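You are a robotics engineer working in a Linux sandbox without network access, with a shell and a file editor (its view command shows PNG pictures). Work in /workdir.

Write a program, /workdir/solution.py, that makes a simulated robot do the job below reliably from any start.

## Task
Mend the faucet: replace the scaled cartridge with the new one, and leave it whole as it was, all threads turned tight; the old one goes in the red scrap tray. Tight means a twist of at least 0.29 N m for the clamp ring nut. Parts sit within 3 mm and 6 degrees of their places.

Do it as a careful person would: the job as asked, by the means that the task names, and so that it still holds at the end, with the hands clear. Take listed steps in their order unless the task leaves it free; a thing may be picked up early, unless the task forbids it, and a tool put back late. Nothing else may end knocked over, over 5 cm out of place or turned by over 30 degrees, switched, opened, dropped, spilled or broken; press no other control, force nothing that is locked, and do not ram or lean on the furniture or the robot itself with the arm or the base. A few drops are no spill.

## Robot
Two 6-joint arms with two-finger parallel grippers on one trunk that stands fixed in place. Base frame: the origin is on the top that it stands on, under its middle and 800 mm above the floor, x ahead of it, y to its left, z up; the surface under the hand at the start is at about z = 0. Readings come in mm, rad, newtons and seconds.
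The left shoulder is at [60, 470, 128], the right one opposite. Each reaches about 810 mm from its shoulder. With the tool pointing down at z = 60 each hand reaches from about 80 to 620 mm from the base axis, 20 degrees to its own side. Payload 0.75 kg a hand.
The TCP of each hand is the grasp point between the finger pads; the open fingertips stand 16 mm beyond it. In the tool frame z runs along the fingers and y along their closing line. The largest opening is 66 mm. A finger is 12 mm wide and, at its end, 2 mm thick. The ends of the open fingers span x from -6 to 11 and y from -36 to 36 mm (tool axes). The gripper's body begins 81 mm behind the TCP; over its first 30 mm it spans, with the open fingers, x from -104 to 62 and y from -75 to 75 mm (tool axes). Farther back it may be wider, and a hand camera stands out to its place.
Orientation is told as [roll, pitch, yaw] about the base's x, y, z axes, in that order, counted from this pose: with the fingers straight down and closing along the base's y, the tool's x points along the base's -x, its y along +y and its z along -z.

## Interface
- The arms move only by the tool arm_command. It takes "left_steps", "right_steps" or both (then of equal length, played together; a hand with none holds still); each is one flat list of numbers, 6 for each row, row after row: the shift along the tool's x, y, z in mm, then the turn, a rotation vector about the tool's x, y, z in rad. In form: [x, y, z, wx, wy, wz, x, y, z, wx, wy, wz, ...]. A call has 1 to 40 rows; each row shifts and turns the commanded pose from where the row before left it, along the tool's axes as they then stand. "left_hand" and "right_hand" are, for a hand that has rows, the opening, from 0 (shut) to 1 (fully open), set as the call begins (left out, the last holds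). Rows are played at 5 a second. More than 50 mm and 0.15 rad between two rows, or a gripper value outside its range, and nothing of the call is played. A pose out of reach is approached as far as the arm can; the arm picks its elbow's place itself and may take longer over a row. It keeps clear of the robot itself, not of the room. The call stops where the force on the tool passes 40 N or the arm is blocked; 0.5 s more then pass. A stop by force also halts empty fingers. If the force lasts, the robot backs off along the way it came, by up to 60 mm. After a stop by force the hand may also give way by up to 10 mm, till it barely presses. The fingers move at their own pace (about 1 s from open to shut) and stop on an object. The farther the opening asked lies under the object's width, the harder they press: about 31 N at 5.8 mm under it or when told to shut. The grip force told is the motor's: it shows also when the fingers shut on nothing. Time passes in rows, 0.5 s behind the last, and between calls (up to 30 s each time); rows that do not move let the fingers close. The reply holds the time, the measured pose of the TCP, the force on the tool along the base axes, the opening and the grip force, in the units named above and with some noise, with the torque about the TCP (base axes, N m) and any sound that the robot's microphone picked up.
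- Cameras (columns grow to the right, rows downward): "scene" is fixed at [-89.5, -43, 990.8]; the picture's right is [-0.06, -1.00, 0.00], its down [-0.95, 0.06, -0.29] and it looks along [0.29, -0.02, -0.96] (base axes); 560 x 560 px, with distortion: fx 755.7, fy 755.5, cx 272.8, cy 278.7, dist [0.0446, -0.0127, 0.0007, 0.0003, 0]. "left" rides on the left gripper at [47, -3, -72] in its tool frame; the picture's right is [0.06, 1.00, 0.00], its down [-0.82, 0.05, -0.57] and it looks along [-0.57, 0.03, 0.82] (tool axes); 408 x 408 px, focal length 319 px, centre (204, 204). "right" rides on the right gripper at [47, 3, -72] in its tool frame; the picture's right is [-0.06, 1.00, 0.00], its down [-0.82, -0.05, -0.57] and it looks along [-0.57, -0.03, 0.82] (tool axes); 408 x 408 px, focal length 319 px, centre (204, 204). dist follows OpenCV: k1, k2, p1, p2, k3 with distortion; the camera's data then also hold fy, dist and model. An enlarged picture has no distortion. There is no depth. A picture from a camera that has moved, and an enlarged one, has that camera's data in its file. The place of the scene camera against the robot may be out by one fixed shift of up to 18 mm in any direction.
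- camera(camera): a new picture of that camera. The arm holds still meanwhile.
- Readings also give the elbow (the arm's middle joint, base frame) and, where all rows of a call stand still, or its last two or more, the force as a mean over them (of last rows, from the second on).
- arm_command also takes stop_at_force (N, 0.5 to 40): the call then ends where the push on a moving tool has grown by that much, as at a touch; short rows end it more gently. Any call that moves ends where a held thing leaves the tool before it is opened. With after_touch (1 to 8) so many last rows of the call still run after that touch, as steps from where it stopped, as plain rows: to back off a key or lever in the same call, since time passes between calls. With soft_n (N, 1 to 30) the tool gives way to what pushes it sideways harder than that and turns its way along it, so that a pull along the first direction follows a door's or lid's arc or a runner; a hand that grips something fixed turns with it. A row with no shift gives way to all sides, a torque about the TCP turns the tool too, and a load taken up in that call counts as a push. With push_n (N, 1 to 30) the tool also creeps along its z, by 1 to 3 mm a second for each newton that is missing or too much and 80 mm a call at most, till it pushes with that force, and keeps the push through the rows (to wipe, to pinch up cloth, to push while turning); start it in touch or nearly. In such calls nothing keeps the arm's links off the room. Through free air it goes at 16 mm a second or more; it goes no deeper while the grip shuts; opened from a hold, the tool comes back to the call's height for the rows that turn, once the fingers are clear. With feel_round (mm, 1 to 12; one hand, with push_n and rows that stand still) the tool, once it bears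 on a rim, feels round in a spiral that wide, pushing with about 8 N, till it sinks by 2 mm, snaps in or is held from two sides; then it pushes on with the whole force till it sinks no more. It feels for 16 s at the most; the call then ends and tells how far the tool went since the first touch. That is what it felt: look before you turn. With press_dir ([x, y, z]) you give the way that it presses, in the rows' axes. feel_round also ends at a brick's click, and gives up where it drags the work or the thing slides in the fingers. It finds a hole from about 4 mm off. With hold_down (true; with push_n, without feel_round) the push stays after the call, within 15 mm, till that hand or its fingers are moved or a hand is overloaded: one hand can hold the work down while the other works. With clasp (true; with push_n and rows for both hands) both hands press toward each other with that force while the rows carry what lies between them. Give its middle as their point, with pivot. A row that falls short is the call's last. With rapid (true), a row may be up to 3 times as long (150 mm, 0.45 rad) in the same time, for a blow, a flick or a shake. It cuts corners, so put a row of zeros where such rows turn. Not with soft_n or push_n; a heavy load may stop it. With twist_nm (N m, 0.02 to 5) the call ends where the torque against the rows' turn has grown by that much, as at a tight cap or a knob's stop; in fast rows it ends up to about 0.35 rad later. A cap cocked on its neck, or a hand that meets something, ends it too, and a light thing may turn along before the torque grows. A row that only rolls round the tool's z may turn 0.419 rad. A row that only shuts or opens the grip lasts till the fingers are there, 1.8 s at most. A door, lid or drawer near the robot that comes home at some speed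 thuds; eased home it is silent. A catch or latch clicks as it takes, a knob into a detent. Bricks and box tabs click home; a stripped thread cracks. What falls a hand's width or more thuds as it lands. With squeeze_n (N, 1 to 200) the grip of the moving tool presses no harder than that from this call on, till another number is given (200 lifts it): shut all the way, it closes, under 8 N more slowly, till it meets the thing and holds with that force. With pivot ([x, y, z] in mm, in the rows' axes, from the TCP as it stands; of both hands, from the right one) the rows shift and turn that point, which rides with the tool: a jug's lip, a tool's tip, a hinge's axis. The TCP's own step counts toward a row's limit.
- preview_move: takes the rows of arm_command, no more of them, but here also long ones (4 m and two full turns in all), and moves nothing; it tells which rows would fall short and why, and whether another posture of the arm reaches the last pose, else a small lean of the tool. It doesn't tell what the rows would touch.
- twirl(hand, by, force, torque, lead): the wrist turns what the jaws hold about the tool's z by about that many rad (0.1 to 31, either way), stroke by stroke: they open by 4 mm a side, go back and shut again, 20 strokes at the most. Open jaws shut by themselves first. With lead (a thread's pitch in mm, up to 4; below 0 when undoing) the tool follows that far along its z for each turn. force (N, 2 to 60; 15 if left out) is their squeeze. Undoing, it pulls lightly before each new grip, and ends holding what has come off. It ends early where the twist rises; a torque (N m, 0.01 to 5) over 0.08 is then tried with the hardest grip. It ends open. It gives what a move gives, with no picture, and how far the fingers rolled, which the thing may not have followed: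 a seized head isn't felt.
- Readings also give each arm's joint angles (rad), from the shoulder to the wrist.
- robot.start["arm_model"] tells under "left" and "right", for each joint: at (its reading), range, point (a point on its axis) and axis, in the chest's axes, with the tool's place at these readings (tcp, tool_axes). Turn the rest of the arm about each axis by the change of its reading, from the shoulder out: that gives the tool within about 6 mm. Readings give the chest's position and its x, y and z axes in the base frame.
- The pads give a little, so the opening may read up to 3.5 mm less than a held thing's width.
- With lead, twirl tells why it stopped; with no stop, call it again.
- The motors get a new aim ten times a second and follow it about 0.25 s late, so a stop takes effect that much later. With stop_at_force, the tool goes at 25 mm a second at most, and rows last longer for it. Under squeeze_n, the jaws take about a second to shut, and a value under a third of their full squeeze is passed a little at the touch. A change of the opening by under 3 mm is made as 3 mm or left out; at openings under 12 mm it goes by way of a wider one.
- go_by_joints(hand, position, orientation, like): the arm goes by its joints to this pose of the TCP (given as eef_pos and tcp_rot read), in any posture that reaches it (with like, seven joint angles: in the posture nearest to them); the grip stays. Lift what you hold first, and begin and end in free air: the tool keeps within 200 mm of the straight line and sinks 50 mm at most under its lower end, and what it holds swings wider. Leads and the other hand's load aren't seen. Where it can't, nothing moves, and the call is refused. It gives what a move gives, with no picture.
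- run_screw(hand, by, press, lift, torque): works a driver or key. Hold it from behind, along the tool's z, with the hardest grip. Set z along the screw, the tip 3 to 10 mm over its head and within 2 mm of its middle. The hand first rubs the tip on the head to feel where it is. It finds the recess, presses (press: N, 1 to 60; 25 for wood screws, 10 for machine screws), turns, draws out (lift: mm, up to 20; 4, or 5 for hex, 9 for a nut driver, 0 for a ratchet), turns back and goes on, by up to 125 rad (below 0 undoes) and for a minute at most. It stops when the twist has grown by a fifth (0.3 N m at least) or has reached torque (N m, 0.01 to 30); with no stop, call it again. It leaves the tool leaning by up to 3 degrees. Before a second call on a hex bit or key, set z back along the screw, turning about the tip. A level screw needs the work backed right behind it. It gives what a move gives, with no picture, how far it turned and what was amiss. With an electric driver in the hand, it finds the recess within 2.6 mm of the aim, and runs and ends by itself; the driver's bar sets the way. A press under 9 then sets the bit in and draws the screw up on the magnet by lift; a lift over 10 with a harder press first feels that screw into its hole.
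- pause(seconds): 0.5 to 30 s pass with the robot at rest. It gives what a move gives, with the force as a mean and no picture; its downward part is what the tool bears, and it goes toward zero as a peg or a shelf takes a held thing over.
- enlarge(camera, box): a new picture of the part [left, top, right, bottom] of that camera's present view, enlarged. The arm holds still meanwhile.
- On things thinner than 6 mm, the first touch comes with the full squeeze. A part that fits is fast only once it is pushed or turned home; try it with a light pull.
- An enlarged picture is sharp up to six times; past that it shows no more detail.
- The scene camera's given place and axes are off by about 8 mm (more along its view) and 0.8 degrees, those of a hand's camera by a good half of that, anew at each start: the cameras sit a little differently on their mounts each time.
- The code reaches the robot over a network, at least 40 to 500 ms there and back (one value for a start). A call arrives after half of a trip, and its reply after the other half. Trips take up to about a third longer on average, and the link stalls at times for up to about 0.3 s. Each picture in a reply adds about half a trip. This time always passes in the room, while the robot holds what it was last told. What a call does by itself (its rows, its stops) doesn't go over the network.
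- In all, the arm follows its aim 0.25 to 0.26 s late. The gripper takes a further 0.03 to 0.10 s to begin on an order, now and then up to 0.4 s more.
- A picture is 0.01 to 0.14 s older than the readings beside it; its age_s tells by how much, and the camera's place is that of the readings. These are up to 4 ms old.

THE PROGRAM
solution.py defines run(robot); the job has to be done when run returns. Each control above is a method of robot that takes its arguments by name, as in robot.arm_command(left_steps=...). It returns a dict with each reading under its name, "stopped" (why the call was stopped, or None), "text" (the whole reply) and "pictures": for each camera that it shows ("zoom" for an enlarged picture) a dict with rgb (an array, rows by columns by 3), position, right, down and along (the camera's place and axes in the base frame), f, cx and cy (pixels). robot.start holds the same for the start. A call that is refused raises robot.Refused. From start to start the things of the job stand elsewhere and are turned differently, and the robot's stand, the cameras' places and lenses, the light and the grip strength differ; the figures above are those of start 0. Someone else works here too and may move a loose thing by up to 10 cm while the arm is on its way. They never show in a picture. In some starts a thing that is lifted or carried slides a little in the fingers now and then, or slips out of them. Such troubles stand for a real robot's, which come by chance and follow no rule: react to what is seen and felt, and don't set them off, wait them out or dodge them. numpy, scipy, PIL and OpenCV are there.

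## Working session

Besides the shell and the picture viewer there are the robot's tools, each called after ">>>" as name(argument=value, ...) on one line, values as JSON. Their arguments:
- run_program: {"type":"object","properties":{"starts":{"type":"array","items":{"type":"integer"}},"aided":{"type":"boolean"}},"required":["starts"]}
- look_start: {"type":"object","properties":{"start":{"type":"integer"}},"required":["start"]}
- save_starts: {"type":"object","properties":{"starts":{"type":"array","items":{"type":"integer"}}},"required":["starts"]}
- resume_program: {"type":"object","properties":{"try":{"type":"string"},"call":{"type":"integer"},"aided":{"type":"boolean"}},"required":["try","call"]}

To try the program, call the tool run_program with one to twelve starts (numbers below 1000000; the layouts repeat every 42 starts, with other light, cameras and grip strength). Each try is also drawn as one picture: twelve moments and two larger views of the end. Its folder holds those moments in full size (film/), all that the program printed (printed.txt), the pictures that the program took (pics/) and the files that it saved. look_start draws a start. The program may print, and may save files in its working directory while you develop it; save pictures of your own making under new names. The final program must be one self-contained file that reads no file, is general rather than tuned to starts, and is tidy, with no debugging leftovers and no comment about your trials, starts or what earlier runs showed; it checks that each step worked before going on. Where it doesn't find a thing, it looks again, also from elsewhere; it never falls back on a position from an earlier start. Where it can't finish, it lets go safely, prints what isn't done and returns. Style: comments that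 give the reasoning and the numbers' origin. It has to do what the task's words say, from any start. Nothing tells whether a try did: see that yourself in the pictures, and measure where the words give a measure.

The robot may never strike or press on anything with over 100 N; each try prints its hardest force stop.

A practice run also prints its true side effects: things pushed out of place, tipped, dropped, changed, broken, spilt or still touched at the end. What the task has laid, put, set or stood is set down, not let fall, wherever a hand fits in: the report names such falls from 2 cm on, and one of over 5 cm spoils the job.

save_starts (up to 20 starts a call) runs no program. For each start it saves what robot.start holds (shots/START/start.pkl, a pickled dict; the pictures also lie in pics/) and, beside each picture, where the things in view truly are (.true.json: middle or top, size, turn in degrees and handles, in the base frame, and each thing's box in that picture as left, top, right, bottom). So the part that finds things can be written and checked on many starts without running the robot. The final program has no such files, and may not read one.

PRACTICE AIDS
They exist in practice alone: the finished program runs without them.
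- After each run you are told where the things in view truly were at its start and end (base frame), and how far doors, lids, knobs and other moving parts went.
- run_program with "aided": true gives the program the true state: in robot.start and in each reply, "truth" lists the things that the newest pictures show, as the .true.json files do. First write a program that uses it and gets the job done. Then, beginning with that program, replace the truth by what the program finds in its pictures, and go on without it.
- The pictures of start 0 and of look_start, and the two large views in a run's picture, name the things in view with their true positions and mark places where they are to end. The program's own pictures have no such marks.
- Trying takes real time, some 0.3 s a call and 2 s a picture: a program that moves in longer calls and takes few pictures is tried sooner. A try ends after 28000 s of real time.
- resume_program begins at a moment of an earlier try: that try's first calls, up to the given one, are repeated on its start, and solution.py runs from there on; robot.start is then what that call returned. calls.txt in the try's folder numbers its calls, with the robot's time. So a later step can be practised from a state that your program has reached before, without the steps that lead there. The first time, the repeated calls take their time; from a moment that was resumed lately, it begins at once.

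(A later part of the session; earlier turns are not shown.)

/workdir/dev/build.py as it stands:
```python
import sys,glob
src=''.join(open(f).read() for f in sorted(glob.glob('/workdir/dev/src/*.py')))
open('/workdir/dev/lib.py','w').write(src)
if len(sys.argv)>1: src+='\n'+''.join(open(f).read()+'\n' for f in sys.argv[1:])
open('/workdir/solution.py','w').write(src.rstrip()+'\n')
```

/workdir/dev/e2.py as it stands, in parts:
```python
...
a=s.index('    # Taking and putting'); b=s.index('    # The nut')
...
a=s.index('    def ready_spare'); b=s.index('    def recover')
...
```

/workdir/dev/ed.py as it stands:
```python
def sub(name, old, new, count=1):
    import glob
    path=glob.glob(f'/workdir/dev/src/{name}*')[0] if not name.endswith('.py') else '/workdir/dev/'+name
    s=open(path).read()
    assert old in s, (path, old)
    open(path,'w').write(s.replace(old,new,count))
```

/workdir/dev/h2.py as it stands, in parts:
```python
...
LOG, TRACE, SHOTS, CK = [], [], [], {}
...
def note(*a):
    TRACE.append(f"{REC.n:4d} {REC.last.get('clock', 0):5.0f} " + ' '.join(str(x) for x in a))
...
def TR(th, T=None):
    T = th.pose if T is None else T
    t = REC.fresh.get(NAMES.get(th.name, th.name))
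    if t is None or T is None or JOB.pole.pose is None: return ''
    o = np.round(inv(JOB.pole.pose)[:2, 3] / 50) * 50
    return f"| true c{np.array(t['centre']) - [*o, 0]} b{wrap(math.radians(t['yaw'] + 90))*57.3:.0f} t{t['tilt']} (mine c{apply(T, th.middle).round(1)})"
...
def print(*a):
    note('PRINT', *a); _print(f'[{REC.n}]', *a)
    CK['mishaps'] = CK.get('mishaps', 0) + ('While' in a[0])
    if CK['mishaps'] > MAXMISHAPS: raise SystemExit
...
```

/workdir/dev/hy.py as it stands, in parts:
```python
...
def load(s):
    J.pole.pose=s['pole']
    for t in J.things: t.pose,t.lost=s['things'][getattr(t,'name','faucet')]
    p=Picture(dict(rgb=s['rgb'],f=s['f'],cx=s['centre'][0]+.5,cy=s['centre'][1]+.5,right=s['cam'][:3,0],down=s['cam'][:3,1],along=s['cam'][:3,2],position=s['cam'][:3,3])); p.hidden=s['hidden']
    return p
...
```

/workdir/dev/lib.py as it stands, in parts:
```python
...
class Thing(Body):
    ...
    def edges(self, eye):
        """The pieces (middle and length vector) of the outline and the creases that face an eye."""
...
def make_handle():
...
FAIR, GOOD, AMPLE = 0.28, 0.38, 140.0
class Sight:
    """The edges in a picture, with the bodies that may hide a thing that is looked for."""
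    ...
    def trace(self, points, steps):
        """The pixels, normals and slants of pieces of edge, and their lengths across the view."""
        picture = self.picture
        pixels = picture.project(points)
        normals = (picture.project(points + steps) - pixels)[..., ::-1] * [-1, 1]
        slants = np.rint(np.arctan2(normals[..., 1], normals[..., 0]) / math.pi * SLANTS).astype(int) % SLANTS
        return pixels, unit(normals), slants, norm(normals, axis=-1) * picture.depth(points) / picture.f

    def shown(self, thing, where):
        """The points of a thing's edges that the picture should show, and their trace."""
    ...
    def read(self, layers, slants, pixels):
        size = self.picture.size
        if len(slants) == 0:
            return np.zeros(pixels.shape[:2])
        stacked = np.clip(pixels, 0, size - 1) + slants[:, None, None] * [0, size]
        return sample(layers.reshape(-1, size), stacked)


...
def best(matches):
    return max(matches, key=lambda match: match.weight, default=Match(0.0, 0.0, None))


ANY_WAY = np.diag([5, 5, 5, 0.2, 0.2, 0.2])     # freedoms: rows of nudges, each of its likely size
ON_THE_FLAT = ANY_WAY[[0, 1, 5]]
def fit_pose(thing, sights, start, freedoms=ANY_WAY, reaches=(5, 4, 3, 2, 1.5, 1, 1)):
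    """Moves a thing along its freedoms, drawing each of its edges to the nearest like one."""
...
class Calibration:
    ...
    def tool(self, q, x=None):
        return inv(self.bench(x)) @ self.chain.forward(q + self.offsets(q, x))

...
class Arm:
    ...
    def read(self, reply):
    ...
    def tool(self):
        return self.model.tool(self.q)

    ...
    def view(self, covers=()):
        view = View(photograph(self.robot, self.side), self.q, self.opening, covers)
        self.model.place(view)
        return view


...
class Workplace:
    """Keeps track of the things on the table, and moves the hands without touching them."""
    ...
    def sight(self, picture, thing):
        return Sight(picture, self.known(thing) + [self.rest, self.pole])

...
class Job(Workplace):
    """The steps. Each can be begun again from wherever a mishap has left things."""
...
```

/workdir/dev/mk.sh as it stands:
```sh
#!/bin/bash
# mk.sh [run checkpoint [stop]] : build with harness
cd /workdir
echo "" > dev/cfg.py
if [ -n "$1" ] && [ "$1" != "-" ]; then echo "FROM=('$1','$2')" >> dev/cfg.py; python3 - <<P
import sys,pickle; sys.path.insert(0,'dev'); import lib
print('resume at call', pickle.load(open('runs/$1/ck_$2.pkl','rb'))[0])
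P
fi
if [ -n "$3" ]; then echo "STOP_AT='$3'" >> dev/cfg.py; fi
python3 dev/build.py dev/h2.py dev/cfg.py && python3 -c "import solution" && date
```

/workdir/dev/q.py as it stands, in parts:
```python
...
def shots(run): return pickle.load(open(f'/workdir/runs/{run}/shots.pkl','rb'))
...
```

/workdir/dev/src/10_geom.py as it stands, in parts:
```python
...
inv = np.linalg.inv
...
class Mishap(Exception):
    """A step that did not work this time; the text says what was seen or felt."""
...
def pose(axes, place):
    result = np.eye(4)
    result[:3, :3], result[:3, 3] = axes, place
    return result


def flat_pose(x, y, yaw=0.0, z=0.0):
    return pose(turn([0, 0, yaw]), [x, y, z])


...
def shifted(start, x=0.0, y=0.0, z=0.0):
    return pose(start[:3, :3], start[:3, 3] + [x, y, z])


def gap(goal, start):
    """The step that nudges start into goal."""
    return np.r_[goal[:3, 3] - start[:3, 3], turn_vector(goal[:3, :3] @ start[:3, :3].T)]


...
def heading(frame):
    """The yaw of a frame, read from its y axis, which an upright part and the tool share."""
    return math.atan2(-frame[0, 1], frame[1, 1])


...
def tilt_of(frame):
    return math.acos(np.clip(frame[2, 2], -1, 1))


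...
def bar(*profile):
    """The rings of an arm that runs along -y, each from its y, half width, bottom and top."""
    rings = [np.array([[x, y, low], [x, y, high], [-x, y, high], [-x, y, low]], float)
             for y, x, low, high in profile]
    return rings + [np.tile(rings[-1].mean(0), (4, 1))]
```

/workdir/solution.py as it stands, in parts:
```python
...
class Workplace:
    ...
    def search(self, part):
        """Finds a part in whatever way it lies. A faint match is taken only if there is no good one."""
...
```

View /workdir/dev/a.png

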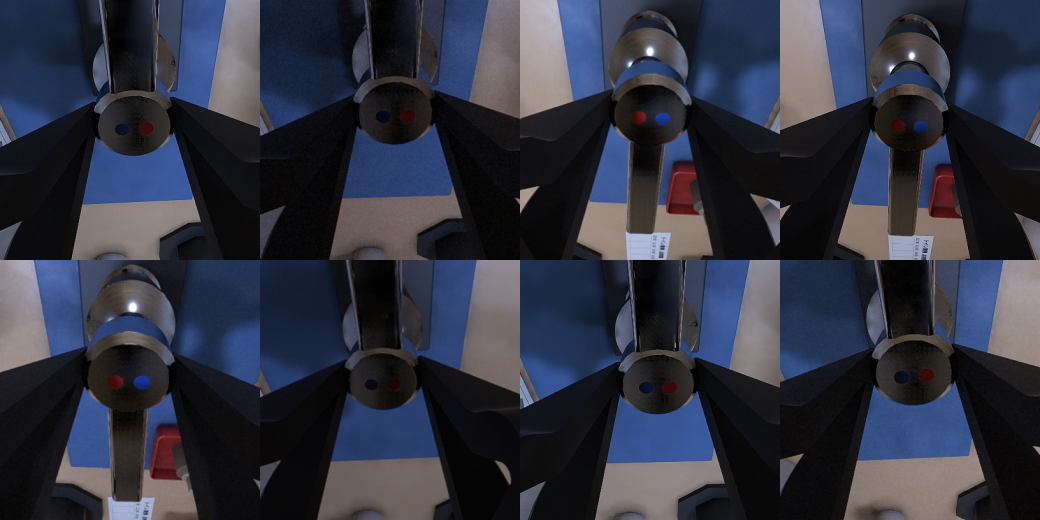

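```bash
cd /workdir/dev && export OMP_NUM_THREADS=1 && cat > hy2.py <<'E'
from hy import *
E1=[];E2=[]
for run in sorted(glob.glob('/workdir/runs/03[34]_*')):
    S=pickle.load(open(run+'/shots.pkl','rb')); res=[]
    for s in S:
        if s['tag']!='grasp handle' or 'faucet handle' not in s['truth'] or tilt_of(s['things']['handle'][0])>.1: continue
        p=load(s); part=J.handle; tool=s['tool']; sights=[J.sight(p,part)]; x,y,z=tool[:3,:3].T
        fr=np.array([np.r_[2*x,0,0,0],np.r_[2*z,0,0,0],np.r_[0,0,0,.03*y]])
        m0=best(fit_pose(part,sights,shifted(part.pose,z=rise),fr) for rise in range(8,-25,-4))
        ax=m0.pose[:3,2]; spin=.05*np.r_[np.cross(ax,m0.pose[:3,:3]@part.middle),ax]
        out=[]
        for F,st in ((np.vstack([fr,spin]),[0]),(np.vstack([fr,spin]),[-4,-2,0,2,4]),(np.vstack([fr,spin,np.r_[.3*y,0,0,0]]),[-4,-2,0,2,4])):
            m=best(fit_pose(part,sights,m0.pose@flat_pose(0,0,math.radians(a)),F) for a in st)
            out.append(f'{heading(m.pose)*57.3:5.1f} q{m.quality:.2f}'); res.append(heading(m.pose)*57.3)
        t=s['truth']['faucet handle']['yaw']+90; lv=round((part.pose[:3,1]@x))
        E1.append([lv,heading(m0.pose)*57.3-t]+[a-t for a in res[-3:]])
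        if abs(t)>=2 or abs(res[-1]-t)>1: print(run[-8:],s['n'],'lever',lv,'true',t,'|',' | '.join(out))
E1=np.array(E1)
for lv in (-1,1): e=E1[E1[:,0]==lv,1:]; print(lv,len(e),'mean',e.mean(0),'rms',np.sqrt((e**2).mean(0)).round(2)*10,'max',abs(e).max(0))
E
python3 hy2.py
```

```text
_start42 473 lever -1 true -1.0 |  -0.3 q0.42 |  -2.3 q0.44 |  -2.4 q0.44
_start70 670 lever 1 true 3.0 |   1.7 q0.52 |   1.7 q0.52 |   1.7 q0.52
_start82 65 lever -1 true 0.0 |  -0.7 q0.45 |  -0.7 q0.45 |   1.4 q0.44
start130 618 lever -1 true -1.0 |  -0.1 q0.45 |  -2.1 q0.45 |  -2.1 q0.45
start131 90 lever -1 true -1.0 |   1.7 q0.42 |   1.2 q0.43 |   1.2 q0.43
start131 488 lever -1 true 2.0 |   0.9 q0.45 |   1.5 q0.46 |   1.6 q0.46
start132 68 lever -1 true 1.0 |   0.1 q0.45 |   0.0 q0.45 |  -0.2 q0.45
start133 549 lever -1 true -2.0 |   0.3 q0.44 |  -2.3 q0.46 |  -2.2 q0.46
_start76 515 lever -1 true -1.0 |   0.2 q0.43 |  -2.3 q0.47 |  -2.2 q0.47
-1 17 mean [ 0.3  0.2 -0.3 -0.1] rms [10.6 11.1  9.   9.9] max [2.3 2.7 2.2 2.2]
1 12 mean [-0.2  0.  -0.  -0. ] rms [9.8 5.9 5.9 6. ] max [3.2 1.3 1.3 1.3]
```

```bash
cd /workdir/dev && export OMP_NUM_THREADS=1 && cat > hy3.py <<'E'
from hy import *
ims=[]
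for run,n in (('034_start133',549),('034_start76',515),('033_start70',670)):
    S=pickle.load(open('/workdir/runs/'+run+'/shots.pkl','rb'))
    s=[s for s in S if s['tag']=='grasp handle' and s['n']==n][0]
    p=load(s); part=J.handle; tool=s['tool']; sights=[J.sight(p,part)]; x,y,z=tool[:3,:3].T
    fr=np.array([np.r_[2*x,0,0,0],np.r_[2*z,0,0,0],np.r_[0,0,0,.03*y]])
    m0=best(fit_pose(part,sights,shifted(part.pose,z=rise),fr) for rise in range(8,-25,-4))
    T=m0.pose@flat_pose(0,0,math.radians(s['truth']['faucet handle']['yaw']+90)-heading(m0.pose))
    im=np.clip((s['rgb']/255.)**.55*255,0,255).astype(np.uint8); k=3
    im=cv2.resize(im,None,fx=k,fy=k,interpolation=cv2.INTER_CUBIC)
    for px in sights[0].shown(part,T)[1]: cv2.circle(im,tuple(np.rint((px+.5)*k-.5).astype(int)),2,(0,255,0),-1)
    y0=0 if n!=670 else 140*k
    ims.append(im[y0:y0+250*k,135*k:275*k])
cv2.imwrite('a.png',np.hstack(ims)[...,::-1])
E
python3 hy3.py
```

```text
(no output)
```

View /workdir/dev/a.png

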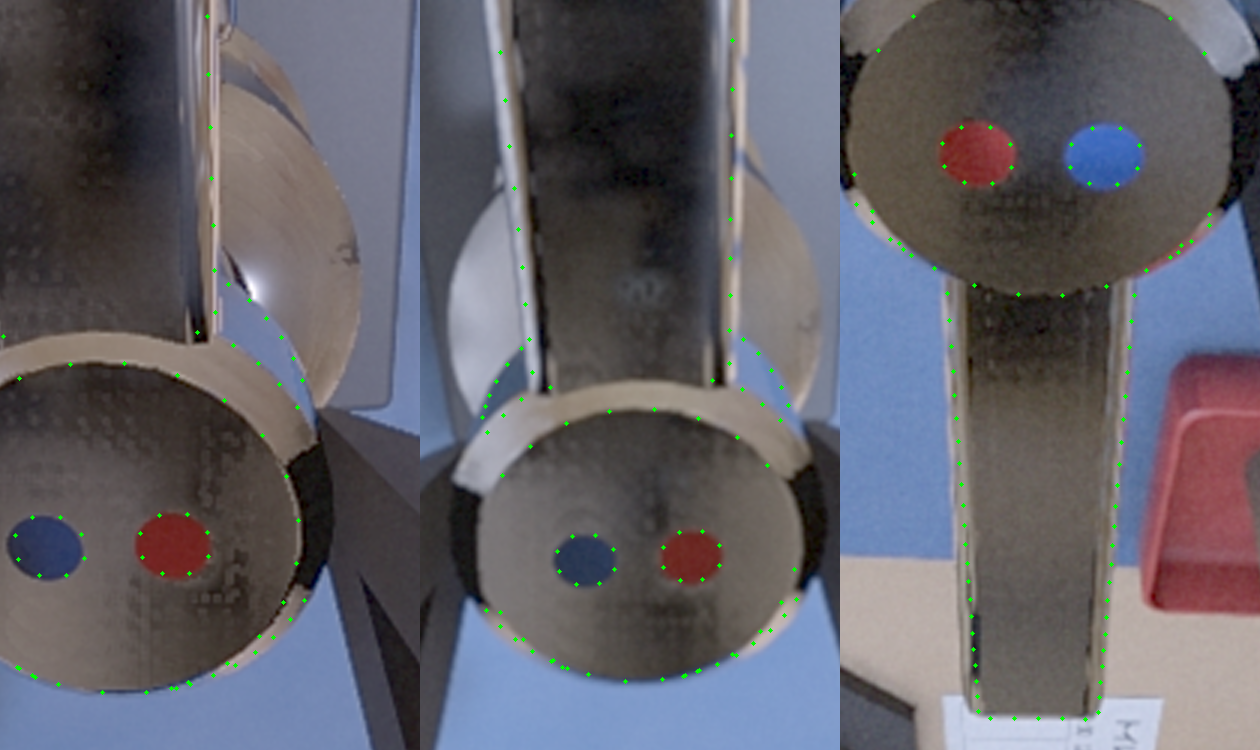

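```bash
cd /workdir/dev && export OMP_NUM_THREADS=1 && cat > hy4.py <<'E'
from hy import *
import lib
C=[]
for run in sorted(glob.glob('/workdir/runs/03[34]_*')):
    for s in pickle.load(open(run+'/shots.pkl','rb')):
        if s['tag']!='grasp handle' or 'faucet handle' not in s['truth'] or tilt_of(s['things']['handle'][0])>.1: continue
        p=load(s); part=J.handle; tool=s['tool']; sights=[Sight(p,[])]; x,y,z=tool[:3,:3].T
        fr=np.array([np.r_[2*x,0,0,0],np.r_[2*z,0,0,0],np.r_[0,0,0,.03*y]])
        m0=best(fit_pose(part,sights,shifted(part.pose,z=rise),fr) for rise in range(8,-25,-4))
        C.append((sights,m0.pose,fr,s['truth']['faucet handle']['yaw']+90,round(part.pose[:3,1]@x)))
bar0=lib.bar
for w0,w1 in ((8.6,7.5),(9,7.5),(9.3,7.5),(9.3,8),(9.6,7.5),(9.6,8),(10,7.5)):
    lib.bar=lambda a,b:bar0((a[0],w0,*a[2:]),(b[0],w1,*b[2:])); part=lib.make_handle(); E=[]
    for sights,T,fr,t,lv in C:
        ax=T[:3,2]; spin=.05*np.r_[np.cross(ax,T[:3,:3]@part.middle),ax]
        ms=[fit_pose(part,sights,T@flat_pose(0,0,math.radians(a)),np.vstack([fr,spin])) for a in (-4,-2,0,2,4)]
        m=best(ms); hs=np.array([heading(k.pose)*57.3 for k in ms]); w=np.exp((np.array([k.quality for k in ms])-m.quality)/.03)
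        E.append([lv,heading(m.pose)*57.3-t,hs@w/w.sum()-t,m.quality])
    E=np.array(E)
    print(w0,w1,*[f"| lv{lv} q{e[:,3].mean():.3f} best rms {np.sqrt((e[:,1]**2).mean()):.2f} max {abs(e[:,1]).max():.1f} soft {np.sqrt((e[:,2]**2).mean()):.2f} {abs(e[:,2]).max():.1f}" for lv in (-1,1) for e in [E[E[:,0]==lv]]])
E
python3 hy4.py
```

```text
8.6 7.5 | lv-1 q0.447 best rms 0.90 max 2.2 soft 0.73 2.5 | lv1 q0.490 best rms 0.59 max 1.3 soft 0.46 1.1
9 7.5 | lv-1 q0.443 best rms 0.71 max 1.3 soft 0.68 2.1 | lv1 q0.485 best rms 0.53 max 1.3 soft 0.43 1.1
9.3 7.5 | lv-1 q0.435 best rms 0.55 max 1.3 soft 0.63 1.7 | lv1 q0.477 best rms 0.52 max 1.2 soft 0.40 1.0
9.3 8 | lv-1 q0.434 best rms 0.44 max 0.8 soft 0.56 1.3 | lv1 q0.472 best rms 0.39 max 1.0 soft 0.34 0.9
9.6 7.5 | lv-1 q0.422 best rms 0.59 max 1.3 soft 0.66 1.6 | lv1 q0.465 best rms 0.51 max 1.0 soft 0.41 0.9
9.6 8 | lv-1 q0.421 best rms 0.44 max 0.9 soft 0.62 1.5 | lv1 q0.458 best rms 0.37 max 0.7 soft 0.38 0.8
10 7.5 | lv-1 q0.398 best rms 1.27 max 4.5 soft 0.92 2.1 | lv1 q0.446 best rms 0.48 max 0.8 soft 0.38 0.8
```

```bash
cd /workdir/dev && export OMP_NUM_THREADS=1 && python3 - <<'E'
from ed import sub
sub('35','bar((-16, 8.6, 9.3, 18.4), (-83, 7.5, 20.5, 26.4))','bar((-16, 9.3, 9.3, 18.4), (-83, 8, 20.5, 26.4))')
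sub('55','''        if match.quality > FAIR:
            part.pose, arm.grasp = match.pose, inv(tool) @ match.pose
''','''        if part is self.handle:         # its round hub can roll there as well
            match = fit_turn(part, sights, match.pose, freedoms)
        if match.quality > FAIR:
            part.pose, arm.grasp = match.pose, inv(tool) @ match.pose
''')
sub('37','''def hunt(part''','''def fit_turn(thing, sights, start, freedoms):
    """Fits a thing's turn about its axis too, from several starts: chrome shows false edges."""
    spin = 0.05 * np.r_[np.cross(start[:3, 2], start[:3, :3] @ thing.middle), start[:3, 2]]
    return best(fit_pose(thing, sights, start @ flat_pose(0, 0, yaw), np.vstack([freedoms, spin]))
                for yaw in np.radians(range(-6, 7, 2)))


def hunt(part''')
E
cd .. && python3 dev/build.py && cd dev && cat > hy5.py <<'E'
from hy import *
for run in sorted(glob.glob('/workdir/runs/03[34]_*')):
    S=pickle.load(open(run+'/shots.pkl','rb'))
    s=[s for s in S if s['tag']=='faucet'][0]
    p=load(s); part=J.handle; sights=[J.sight(p,part)]
    m=fit_turn(part,sights,part.pose,np.diag([1,1,1,0,0,0.])[:3])
    print(f"{heading(m.pose)*57.3:.1f} q{m.quality:.2f} {m.pose[:3,3]-part.pose[:3,3]}",end='; ')
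print()
for run in sorted(glob.glob('/workdir/runs/03[34]_*')):
    S=pickle.load(open(run+'/shots.pkl','rb'))
    for s in S:
        if s['tag']!='confirm handle' or 'faucet handle' not in s['truth'] or tilt_of(s['things']['handle'][0])>.1: continue
        p=load(s); part=J.handle; sights=[J.sight(p,part)]
        m=fit_pose(part,sights,part.pose,ON_THE_FLAT)
        print(f"{heading(m.pose)*57.3-s['truth']['faucet handle']['yaw']-90:.1f} q{m.quality:.2f}",end='; ')
E
python3 hy5.py
```

```text
-0.7 q0.47 [ 0.1 -0.7 -0.1]; 0.1 q0.47 [ 0.1 -0.2  0.2]; -0.1 q0.42 [ 0.1 -0.1  0.9]; -0.0 q0.46 [-0.2 -0.1  0.5]; -1.5 q0.48 [ 0.1 -0.4  0.7]; -0.1 q0.39 [-0.2  0.   0.6]; Traceback (most recent call last):
  File "/workdir/dev/hy5.py", line 4, in <module>
    s=[s for s in S if s['tag']=='faucet'][0]
      ~~~~~~~~~~~~~~~~~~~~~~~~~~~~~~~~~~~~^^^
IndexError: list index out of range
```

```bash
cd /workdir/dev && export OMP_NUM_THREADS=1 && sed -i "s/    s=\[s for s in S if s\['tag'\]=='faucet'\]\[0\]/    s=first(s for s in S if s['tag']=='faucet')\n    if s is None: continue/" hy5.py && python3 hy5.py
```

```text
-0.7 q0.47 [ 0.1 -0.7 -0.1]; 0.1 q0.47 [ 0.1 -0.2  0.2]; -0.1 q0.42 [ 0.1 -0.1  0.9]; -0.0 q0.46 [-0.2 -0.1  0.5]; -1.5 q0.48 [ 0.1 -0.4  0.7]; -0.1 q0.39 [-0.2  0.   0.6]; -1.7 q0.49 [-0.2 -0.1  0.5]; -0.5 q0.49 [-0.1 -0.5  0.3]; -0.5 q0.50 [-0.1 -0.6  0.9]; -1.5 q0.49 [ 0.  -0.1  0.1]; -1.6 q0.49 [-0.3 -0.5  0.9]; -0.0 q0.45 [-0.1  0.3  0.6]; -0.0 q0.41 [-0.2  0.2  0.2]; -0.1 q0.37 [-0.3  0.2  0.4]; -0.5 q0.49 [-0.1 -0.5  0.6]; 
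0.3 q0.48; 0.7 q0.49; 0.1 q0.47; -0.1 q0.47; -0.2 q0.36; 0.0 q0.36; 0.0 q0.51; 0.1 q0.49; 0.4 q0.49; -23.4 q0.03; 0.4 q0.42; 0.3 q0.47; 0.1 q0.48; -0.0 q0.47; -0.0 q0.47; 0.3 q0.43; 0.2 q0.47; 0.5 q0.49; 0.2 q0.49; 0.1 q0.48; 0.1 q0.48; 0.1 q0.48; 2.4 q0.46; 1.2 q0.47; 0.1 q0.45; 0.1 q0.44; -0.1 q0.42; 0.3 q0.42; -0.0 q0.39; 0.1 q0.44; -0.2 q0.46; 0.2 q0.49; 
```

```bash
cd /workdir/dev && export OMP_NUM_THREADS=1 && python3 - <<'E'
from ed import sub
sub('60','''            self.nut_rise, self.nut_turned, self.nut_astray = rise, 0.0, False
''','''            self.nut_rise, self.nut_turned, self.nut_astray = rise, 0.0, False
        if part is self.handle:
            self.check_handle(arm.view().picture)

    def check_handle(self, picture):
        """The handle stays turned as it was pushed on. 3 mm at its middle are 5 degrees, and one
        picture tells its turn to within 1.5."""
        home = self.handle.pose
        match = fit_turn(self.handle, [self.sight(picture, self.handle)], home, ANY_WAY[:3] / 5)
        askew = math.degrees(abs(gap(match.pose, home)[5]))
        if match.quality > FAIR and askew > 3.5:
            raise Mishap("the handle sits %.0f degrees askew" % askew)
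''')
sub('55','''        match = fit_pose(thing, [self.sight(picture, thing)], thing.pose, ON_THE_FLAT)
''','''        shows_no_turn = thing in (self.nut, self.dome) and tilt_of(thing.pose) < 0.1
        freedoms = ON_THE_FLAT[:2] if shows_no_turn else ON_THE_FLAT
        match = fit_pose(thing, [self.sight(picture, thing)], thing.pose, freedoms)
''')
E
cat > askew.py <<'E'
_cg = Workplace.confirm_grasp
def _bad(s, arm, picture):
    _cg(s, arm, picture)
    if arm.load is s.handle and 'bad' not in CK:
        CK['bad'] = 1; arm.grasp = arm.grasp @ flat_pose(0, 0, math.radians(5.5))
Workplace.confirm_grasp = _bad
_ft = fit_turn
def fit_turn(*a):
    m = _ft(*a); note('turn fit', round(heading(m.pose) * 57.3, 1), round(m.quality, 2), TR(a[0])); return m
E
cd .. && dev/mk.sh 034_start133 put_on_handle && python3 dev/build.py dev/h2.py dev/cfg.py dev/askew.py
```

```text
resume at call 539
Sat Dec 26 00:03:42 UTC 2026
```

>>> resume_program(try="034_start133", call=539, aided=true)

```text
start 133: the program ran to its end; ended at 1439 s after 36 calls; force stops 0; side effects: none; picture: runs/036_start133/film.png
truly, at the start (base frame, mm): new cartridge middle [264.0, 160.0, 46.0], turned 19.0 degrees; dome cover middle [250.0, 0.0, 102.0], turned -90.0 degrees; faucet handle middle [250.0, -34.0, 136.0], turned -90.0 degrees; scrap top [350.0, -230.0, 13.0], turned -90.0 degrees; red scrap tray middle [350.0, -230.0, 23.0], turned -90.0 degrees; faucet body middle [250.0, -28.0, 52.0], turned -90.0 degrees; blue work board middle [290.0, -10.0, 13.0], turned -90.0 degrees; faucet leaflet middle [533.0, -10.0, 133.0], turned -90.0 degrees; new toilet roll middle [560.0, -320.0, 57.0], turned 0.0 degrees; measuring jug middle [520.0, 320.0, 73.0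], turned 140.0 degrees
truly, at the end (base frame, mm): new cartridge middle [250.0, -1.0, 98.0], turned -90.0 degrees; dome cover middle [250.0, 0.0, 102.0], turned -97.0 degrees; faucet handle middle [250.0, -33.0, 136.0], turned -90.0 degrees; scaled cartridge middle [350.0, -229.0, 50.0], turned -90.0 degrees; scrap top [350.0, -229.0, 13.0], turned -90.0 degrees; mug middle [350.0, 520.0, 48.0], turned 0.0 degrees; cleaning check card middle [280.0, -490.0, 0.0], turned -88.0 degrees; check stamp middle [450.0, -410.0, 35.0], turned -90.0 degrees; red scrap tray middle [350.0, -229.0, 23.0], turned -90.0 degrees; glass cleaner spray middle [550.0, 465.0, 135.0], turned 0.0 degrees; bathroom cleaner spray middle [510.0, 585.0, 135.0], turned 0.0 degrees; measuring jug middle [520.0, 320.0, 73.0], turned 140.0 degrees
[575] The faucet is mended.
```

```bash
cd /workdir && sed -n 1,40p runs/036_start133/trace.txt | cut -c1-170 | grep -v follow
```

```text
 539  1356 == put_on_handle
 543  1374 confirm handle True q0.50 [111.  -30.5   9. ] b1 t0 | true c[111. -63.  23.] b0 t0 (mine c[111.8 -63.   22.2])
 546  1381 settle [-0.5 -0.2  0.8] r [110.4 -27.4  29.8] y91 l0.0 w57.0 F[-3.9 -4.4 -1.5] M-0.07
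 547  1383 take handle True  r [111.2 -26.8  30.1] y91 l0.2 w35.0 F[ 0.1 -0.6 -0.1] M-0.05 grip 31.8 to [  0.2   0.7 122. ] b-0 t0
 549  1388 faucet True (26, 0) [0.2 0.7 0. ] b-0 t0 | true c[  0. -28.  52.] b0 t0 (mine c[  0.2 -24.3  50. ])
 549  1388 turn fit -1.6 0.46 | true c[ -1. -33. 166.] b-2 t0 (mine c[ -0.2 -32.  165.3])
 549  1388 grasp handle q0.46 step [-0.   0.3  0.6  1.6  0.  -1.5] | true c[ -1. -33. 166.] b-2 t0 (mine c[ -1.  -32.1 165. ])
 552  1393 settle [ 0.3 -0.2 -1.4] r [  0.8   4.5 161. ] y86 l1.4 w35.0 F[ -4.  -10.2  -4.4] M0.04
 556  1399 slide False goal 135.4 r [ -0.4   4.2 153.2] y86 l0.8 w35.0 F[ 4.2  9.5 13.5] M0.08
 557  1399 turn fit -5.9 0.45 | true c[ -4. -33. 147.] b-6 t1 (mine c[ -0.7 -32.2 145.6])
 557  1399 grasp handle q0.45 step [-0.  -0.7  0.5 -1.2  0.1 -5.8] | true c[ -4. -33. 147.] b-6 t1 (mine c[ -4.  -32.4 146.9])
 558  1406 feel r [ -0.3   4.2 144.1] y92 l1.3 w35.0 F[-2.2 -2.1  0.9] M-0.07
 561  1411 slide False goal 134.9 r [ -0.5   4.  143.5] y92 l0.3 w35.0 F[-3.8 -8.3  8.2] M-0.01
 567  1419 heard snap
 567  1419 slide True goal 129.9 r [ -0.3   3.8 142.5] y92 l0.2 w35.0 F[-1.1 -0.8 24.1] M0.04
 567  1419 let_go r [ -0.3   3.8 142.5] y92 l0.2 w35.0 F[-1.1 -0.8 24.1] M0.04
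 572  1427 turn fit -0.3 0.5 | true c[  0. -33. 136.] b0 t0 (mine c[  0.2 -31.8 135.2])
 572  1427 == finish
 575  1438 confirm scrap tray True q0.53 [  99.8 -229.3    9. ] b0 t0 | true c[ 100. -229.   23.] b0 t0 (mine c[  99.8 -229.3   23. ])
 575  1438 confirm scaled cartridge True q0.38 [  99.6 -227.8   13. ] b-1 t0 | true c[ 100. -229.   50.] b0 t0 (mine c[  99.6 -229.4   49.8])
 575  1438 == scrap
 575  1438 PRINT The faucet is mended.
 575  1438 cpu 2
```

```bash
cd /workdir && cat > dev/askew.py <<'E'
_ch = Job.check_handle
def _bad(s, picture):
    _ch(s, picture)
    if 'bad' not in CK:
        CK['bad'] = 1; raise Mishap('FORCED askew')
Job.check_handle = _bad
E
python3 dev/build.py dev/h2.py dev/cfg.py dev/askew.py
```

```text
(no output)
```

>>> resume_program(try="034_start133", call=539, aided=true)

```text
start 133: the program ran to its end; ended at 1512 s after 78 calls; force stops 0; side effects: none; picture: runs/037_start133/film.png
truly, at the start (base frame, mm): new cartridge middle [264.0, 160.0, 46.0], turned 19.0 degrees; dome cover middle [250.0, 0.0, 102.0], turned -90.0 degrees; faucet handle middle [250.0, -34.0, 136.0], turned -90.0 degrees; scrap top [350.0, -230.0, 13.0], turned -90.0 degrees; red scrap tray middle [350.0, -230.0, 23.0], turned -90.0 degrees; faucet body middle [250.0, -28.0, 52.0], turned -90.0 degrees; blue work board middle [290.0, -10.0, 13.0], turned -90.0 degrees; faucet leaflet middle [533.0, -10.0, 133.0], turned -90.0 degrees; new toilet roll middle [560.0, -320.0, 57.0], turned 0.0 degrees; measuring jug middle [520.0, 320.0, 73.0], turned 140.0 degrees
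truly, at the end (base frame, mm): dome cover middle [250.0, 0.0, 102.0], turned -97.0 degrees; faucet handle middle [249.0, -33.0, 136.0], turned -91.0 degrees; scaled cartridge middle [350.0, -229.0, 50.0], turned -90.0 degrees; scrap top [350.0, -229.0, 13.0], turned -90.0 degrees; mug middle [350.0, 520.0, 48.0], turned 0.0 degrees; cleaning check card middle [280.0, -490.0, 0.0], turned -88.0 degrees; check stamp middle [450.0, -410.0, 35.0], turned -90.0 degrees; red scrap tray middle [350.0, -229.0, 23.0], turned -90.0 degrees; glass cleaner spray middle [550.0, 465.0, 135.0], turned 0.0 degrees; bathroom cleaner spray middle [510.0, 585.0, 135.0], turned 0.0 degrees; measuring jug middle [520.0, 320.0, 73.0], turned 140.0 degrees; ink pad middle [464.0, -575.0, 7.0], turned 0.0 degrees; ink pad lid middle [535.0, -575.0, 2.0], turned to 180.0 degrees (shut 0.0, open 180.0)
truly, parts that move: ink pad lid turns from 0 (shut) to 180 (open) degrees: 180 at the start, 180 to 180 on the way, 180 at the end
[575] While trying to put on the handle: FORCED askew.
[617] The faucet is mended.
```

```bash
cd /workdir && sed -n '/FORCED/,$p' runs/037_start133/trace.txt | cut -c1-150 | grep -v follow
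```

```text
 575  1427 PRINT While trying to put on the handle: FORCED askew.
 578  1439 == put_on_handle
 580  1447 faucet True (94, 14) [0.1 0.3 0. ] b-0 t0 | true c[  0. -28.  52.] b0 t0 (mine c[  0.  -24.7  50. ])
 585  1457 settle [-0.7  2.3 -0.6] l [ -0.5  -0.8 141.4] y-90 l0.6 w56.6 F[-2.4  6.2 -3.3] M-0.04
 586  1459 take handle True  l [  0.1  -2.1 141.6] y-90 l0.4 w34.8 F[ 3.  -8.2  2.3] M-0.05 grip 32.2 to [  0.3   0.7 122. ] b-0 t0
 591  1466 heard pop
 591  1466 slide True goal 151.6 l [  0.2  -4.4 158.8] y-90 l1.4 w34.8 F[ 0.1 -0.3 -5.3] M0.03
 594  1470 faucet True (42, 0) [0.2 0.3 0. ] b-0 t0 | true c[  0. -28.  52.] b0 t0 (mine c[  0.1 -24.7  50. ])
 594  1470 grasp handle q0.52 step [-0.  -0.2  0.8 -0.7  0.   1. ] | true c[  2. -35. 169.] b0 t1 (mine c[  1.8 -33.7 169.4])
 597  1475 settle [ 0.3 -0.2  0. ] l [  0.4  -2.3 160.8] y-91 l0.7 w34.8 F[ 1.9 -4.2 -0.6] M0.01
 603  1484 slide False goal 133.8 l [ -0.   -1.9 142.5] y-91 l0.3 w34.8 F[-1.   1.9  9.1] M0.02
 609  1492 heard snap
 609  1492 slide True goal 128.8 l [  0.2  -1.8 141.5] y-91 l0.3 w34.8 F[ 2.8 -7.  28. ] M-0.01
 609  1492 let_go l [  0.2  -1.8 141.5] y-91 l0.3 w34.8 F[ 2.8 -7.  28. ] M-0.01
 614  1501 == finish
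 617  1511 confirm scrap tray True q0.53 [  99.7 -229.4    9. ] b0 t0 | true c[ 100. -229.   23.] b0 t0 (mine c[  99.7 -229.4   23. ])
 617  1511 confirm scaled cartridge True q0.38 [  99.6 -227.8   13. ] b-2 t0 | true c[ 100. -229.   50.] b0 t0 (mine c[  99.6 -229.4   49.8])
 617  1511 == scrap
 617  1511 PRINT The faucet is mended.
 617  1511 cpu 3
```

```bash
cd /workdir && python3 - <<'E'
import pickle,glob,numpy as np,re
for run in sorted(glob.glob('runs/03[34]_*')):
    tr=open(run+'/trace.txt').read().split('\n')
    i=[k for k,l in enumerate(tr) if '== tighten' in l]; j=[k for k,l in enumerate(tr) if 'nut is tight' in l]
    if not j: continue
    a,b=int(tr[i[-1]].split()[0]),int(tr[j[0]].split()[0])
    side=[l for l in tr[i[-1]:j[0]] if 'take clamp' in l][0].split('True')[1].split()[0]; side={'l':'left','r':'right'}[side]
    L=[e for e in pickle.load(open(run+'/log.pkl','rb')) if a<e['n']<=b and side+'_moment' in e['r'] and e['r'][side+'_width']<52]
    M=[(e['name'][0],e['r'][side+'_moment'][2],e['r'][side+'_joint angles'][6]) for e in L]
    k=max(i for i,m in enumerate(M) if m[0]=='p')
    print(run[-8:],side[0],'grip',L[k]['r'][side+'_finger_force'],'free',np.median([m[1] for m in M[3:k-12]]).round(2),' '.join(f"{'p' if m[0]=='p' else ''}{m[1]*100:.0f}" for m in M[k-14:k+1]),'|',tr[j[0]].split(':')[1][:10])
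E
```

```text
start119 l grip 30.4 free 0.13 p35 39 23 44 p36 p34 57 p37 p34 61 p50 p40 78 p65 p55 |  0.54 N m 
_start42 l grip 32.3 free 0.14 14 18 9 17 15 16 11 15 21 18 16 28 63 p52 p48 |  0.39 N m 
_start53 l grip 30.9 free 0.15 p44 p39 53 p40 p38 42 31 26 40 60 p50 p43 71 p62 p55 |  0.48 N m 
_start57 l grip 30.3 free 0.15 16 16 15 13 14 15 17 22 21 59 p39 p36 66 p54 p48 |  0.41 N m 
_start70 l grip 30.6 free 0.15 p46 p38 54 p43 p40 51 p37 p33 34 44 p37 p35 70 p63 p40 |  0.43 N m 
_start82 r grip 27.5 free 0.15 p51 p45 48 p41 p33 45 p34 p31 29 49 p41 p34 71 p60 p55 |  0.47 N m 
start130 l grip 28.9 free 0.16 18 16 16 18 17 20 15 9 15 18 15 25 69 p57 p53 |  0.44 N m 
start131 r grip 30.9 free 0.14 47 p34 p26 51 p41 p35 59 p50 p38 64 p51 p39 71 p57 p49 |  0.45 N m 
start132 l grip 30.5 free 0.14 12 22 46 p38 p23 30 51 p41 p33 53 p45 p37 67 p56 p52 |  0.44 N m 
start133 l grip 31.1 free 0.13 16 11 12 15 14 22 46 p35 p25 55 p43 p33 65 p53 p44 |  0.40 N m 
start134 l grip 26.9 free 0.15 16 13 20 20 16 23 22 20 21 22 23 17 73 p56 p46 |  0.42 N m 
start135 l grip 30.7 free 0.16 45 p38 p32 43 29 29 52 p42 p36 49 p38 p31 73 p60 p49 |  0.45 N m 
_start71 l grip 31.8 free 0.15 20 11 14 19 13 26 52 p42 p38 61 p54 p46 74 p66 p50 |  0.47 N m 
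_start76 r grip 32.4 free 0.15 15 14 15 15 15 33 48 p36 p31 55 p47 p37 70 p58 p51 |  0.45 N m 
```

```bash
cd /workdir && python3 dev/build.py && python3 - <<'E'
import tokenize,re,ast
s=open('solution.py').read()
for t in tokenize.generate_tokens(open('solution.py').readline):
    if t.type in (tokenize.COMMENT,tokenize.STRING) and re.search(r'\b(trial|tries|try|earlier|debug|TODO|layout|practice|truth|aided|runs?|starts)\b',t.string): print(t.start[0],t.string[:130].replace('\n',' '))
print('open(' in s, 'pickle' in s, len(s.split('\n')), max(map(len,s.split('\n'))))
E
md5sum solution.py
```

```text
130 """The rings of an arm that runs along -y, each from its y, half width, bottom and top."""
156 """A pinhole picture. Its pose starts as the robot told it and is corrected by its owner."""
481 """A body that the cameras know by its edges. Its origin is the middle of its foot, z its axis.      Its surface is given as shell
762 """Fits a thing's turn about its axis too, from several starts: chrome shows false edges."""
1957 """Screws the nut down, at the end in steps too short for the twist to outgrow the grip.          The twist reading includes the w
False False 2157 112
5160076cf86be9dbe3a8926c0714cff3  solution.py
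```

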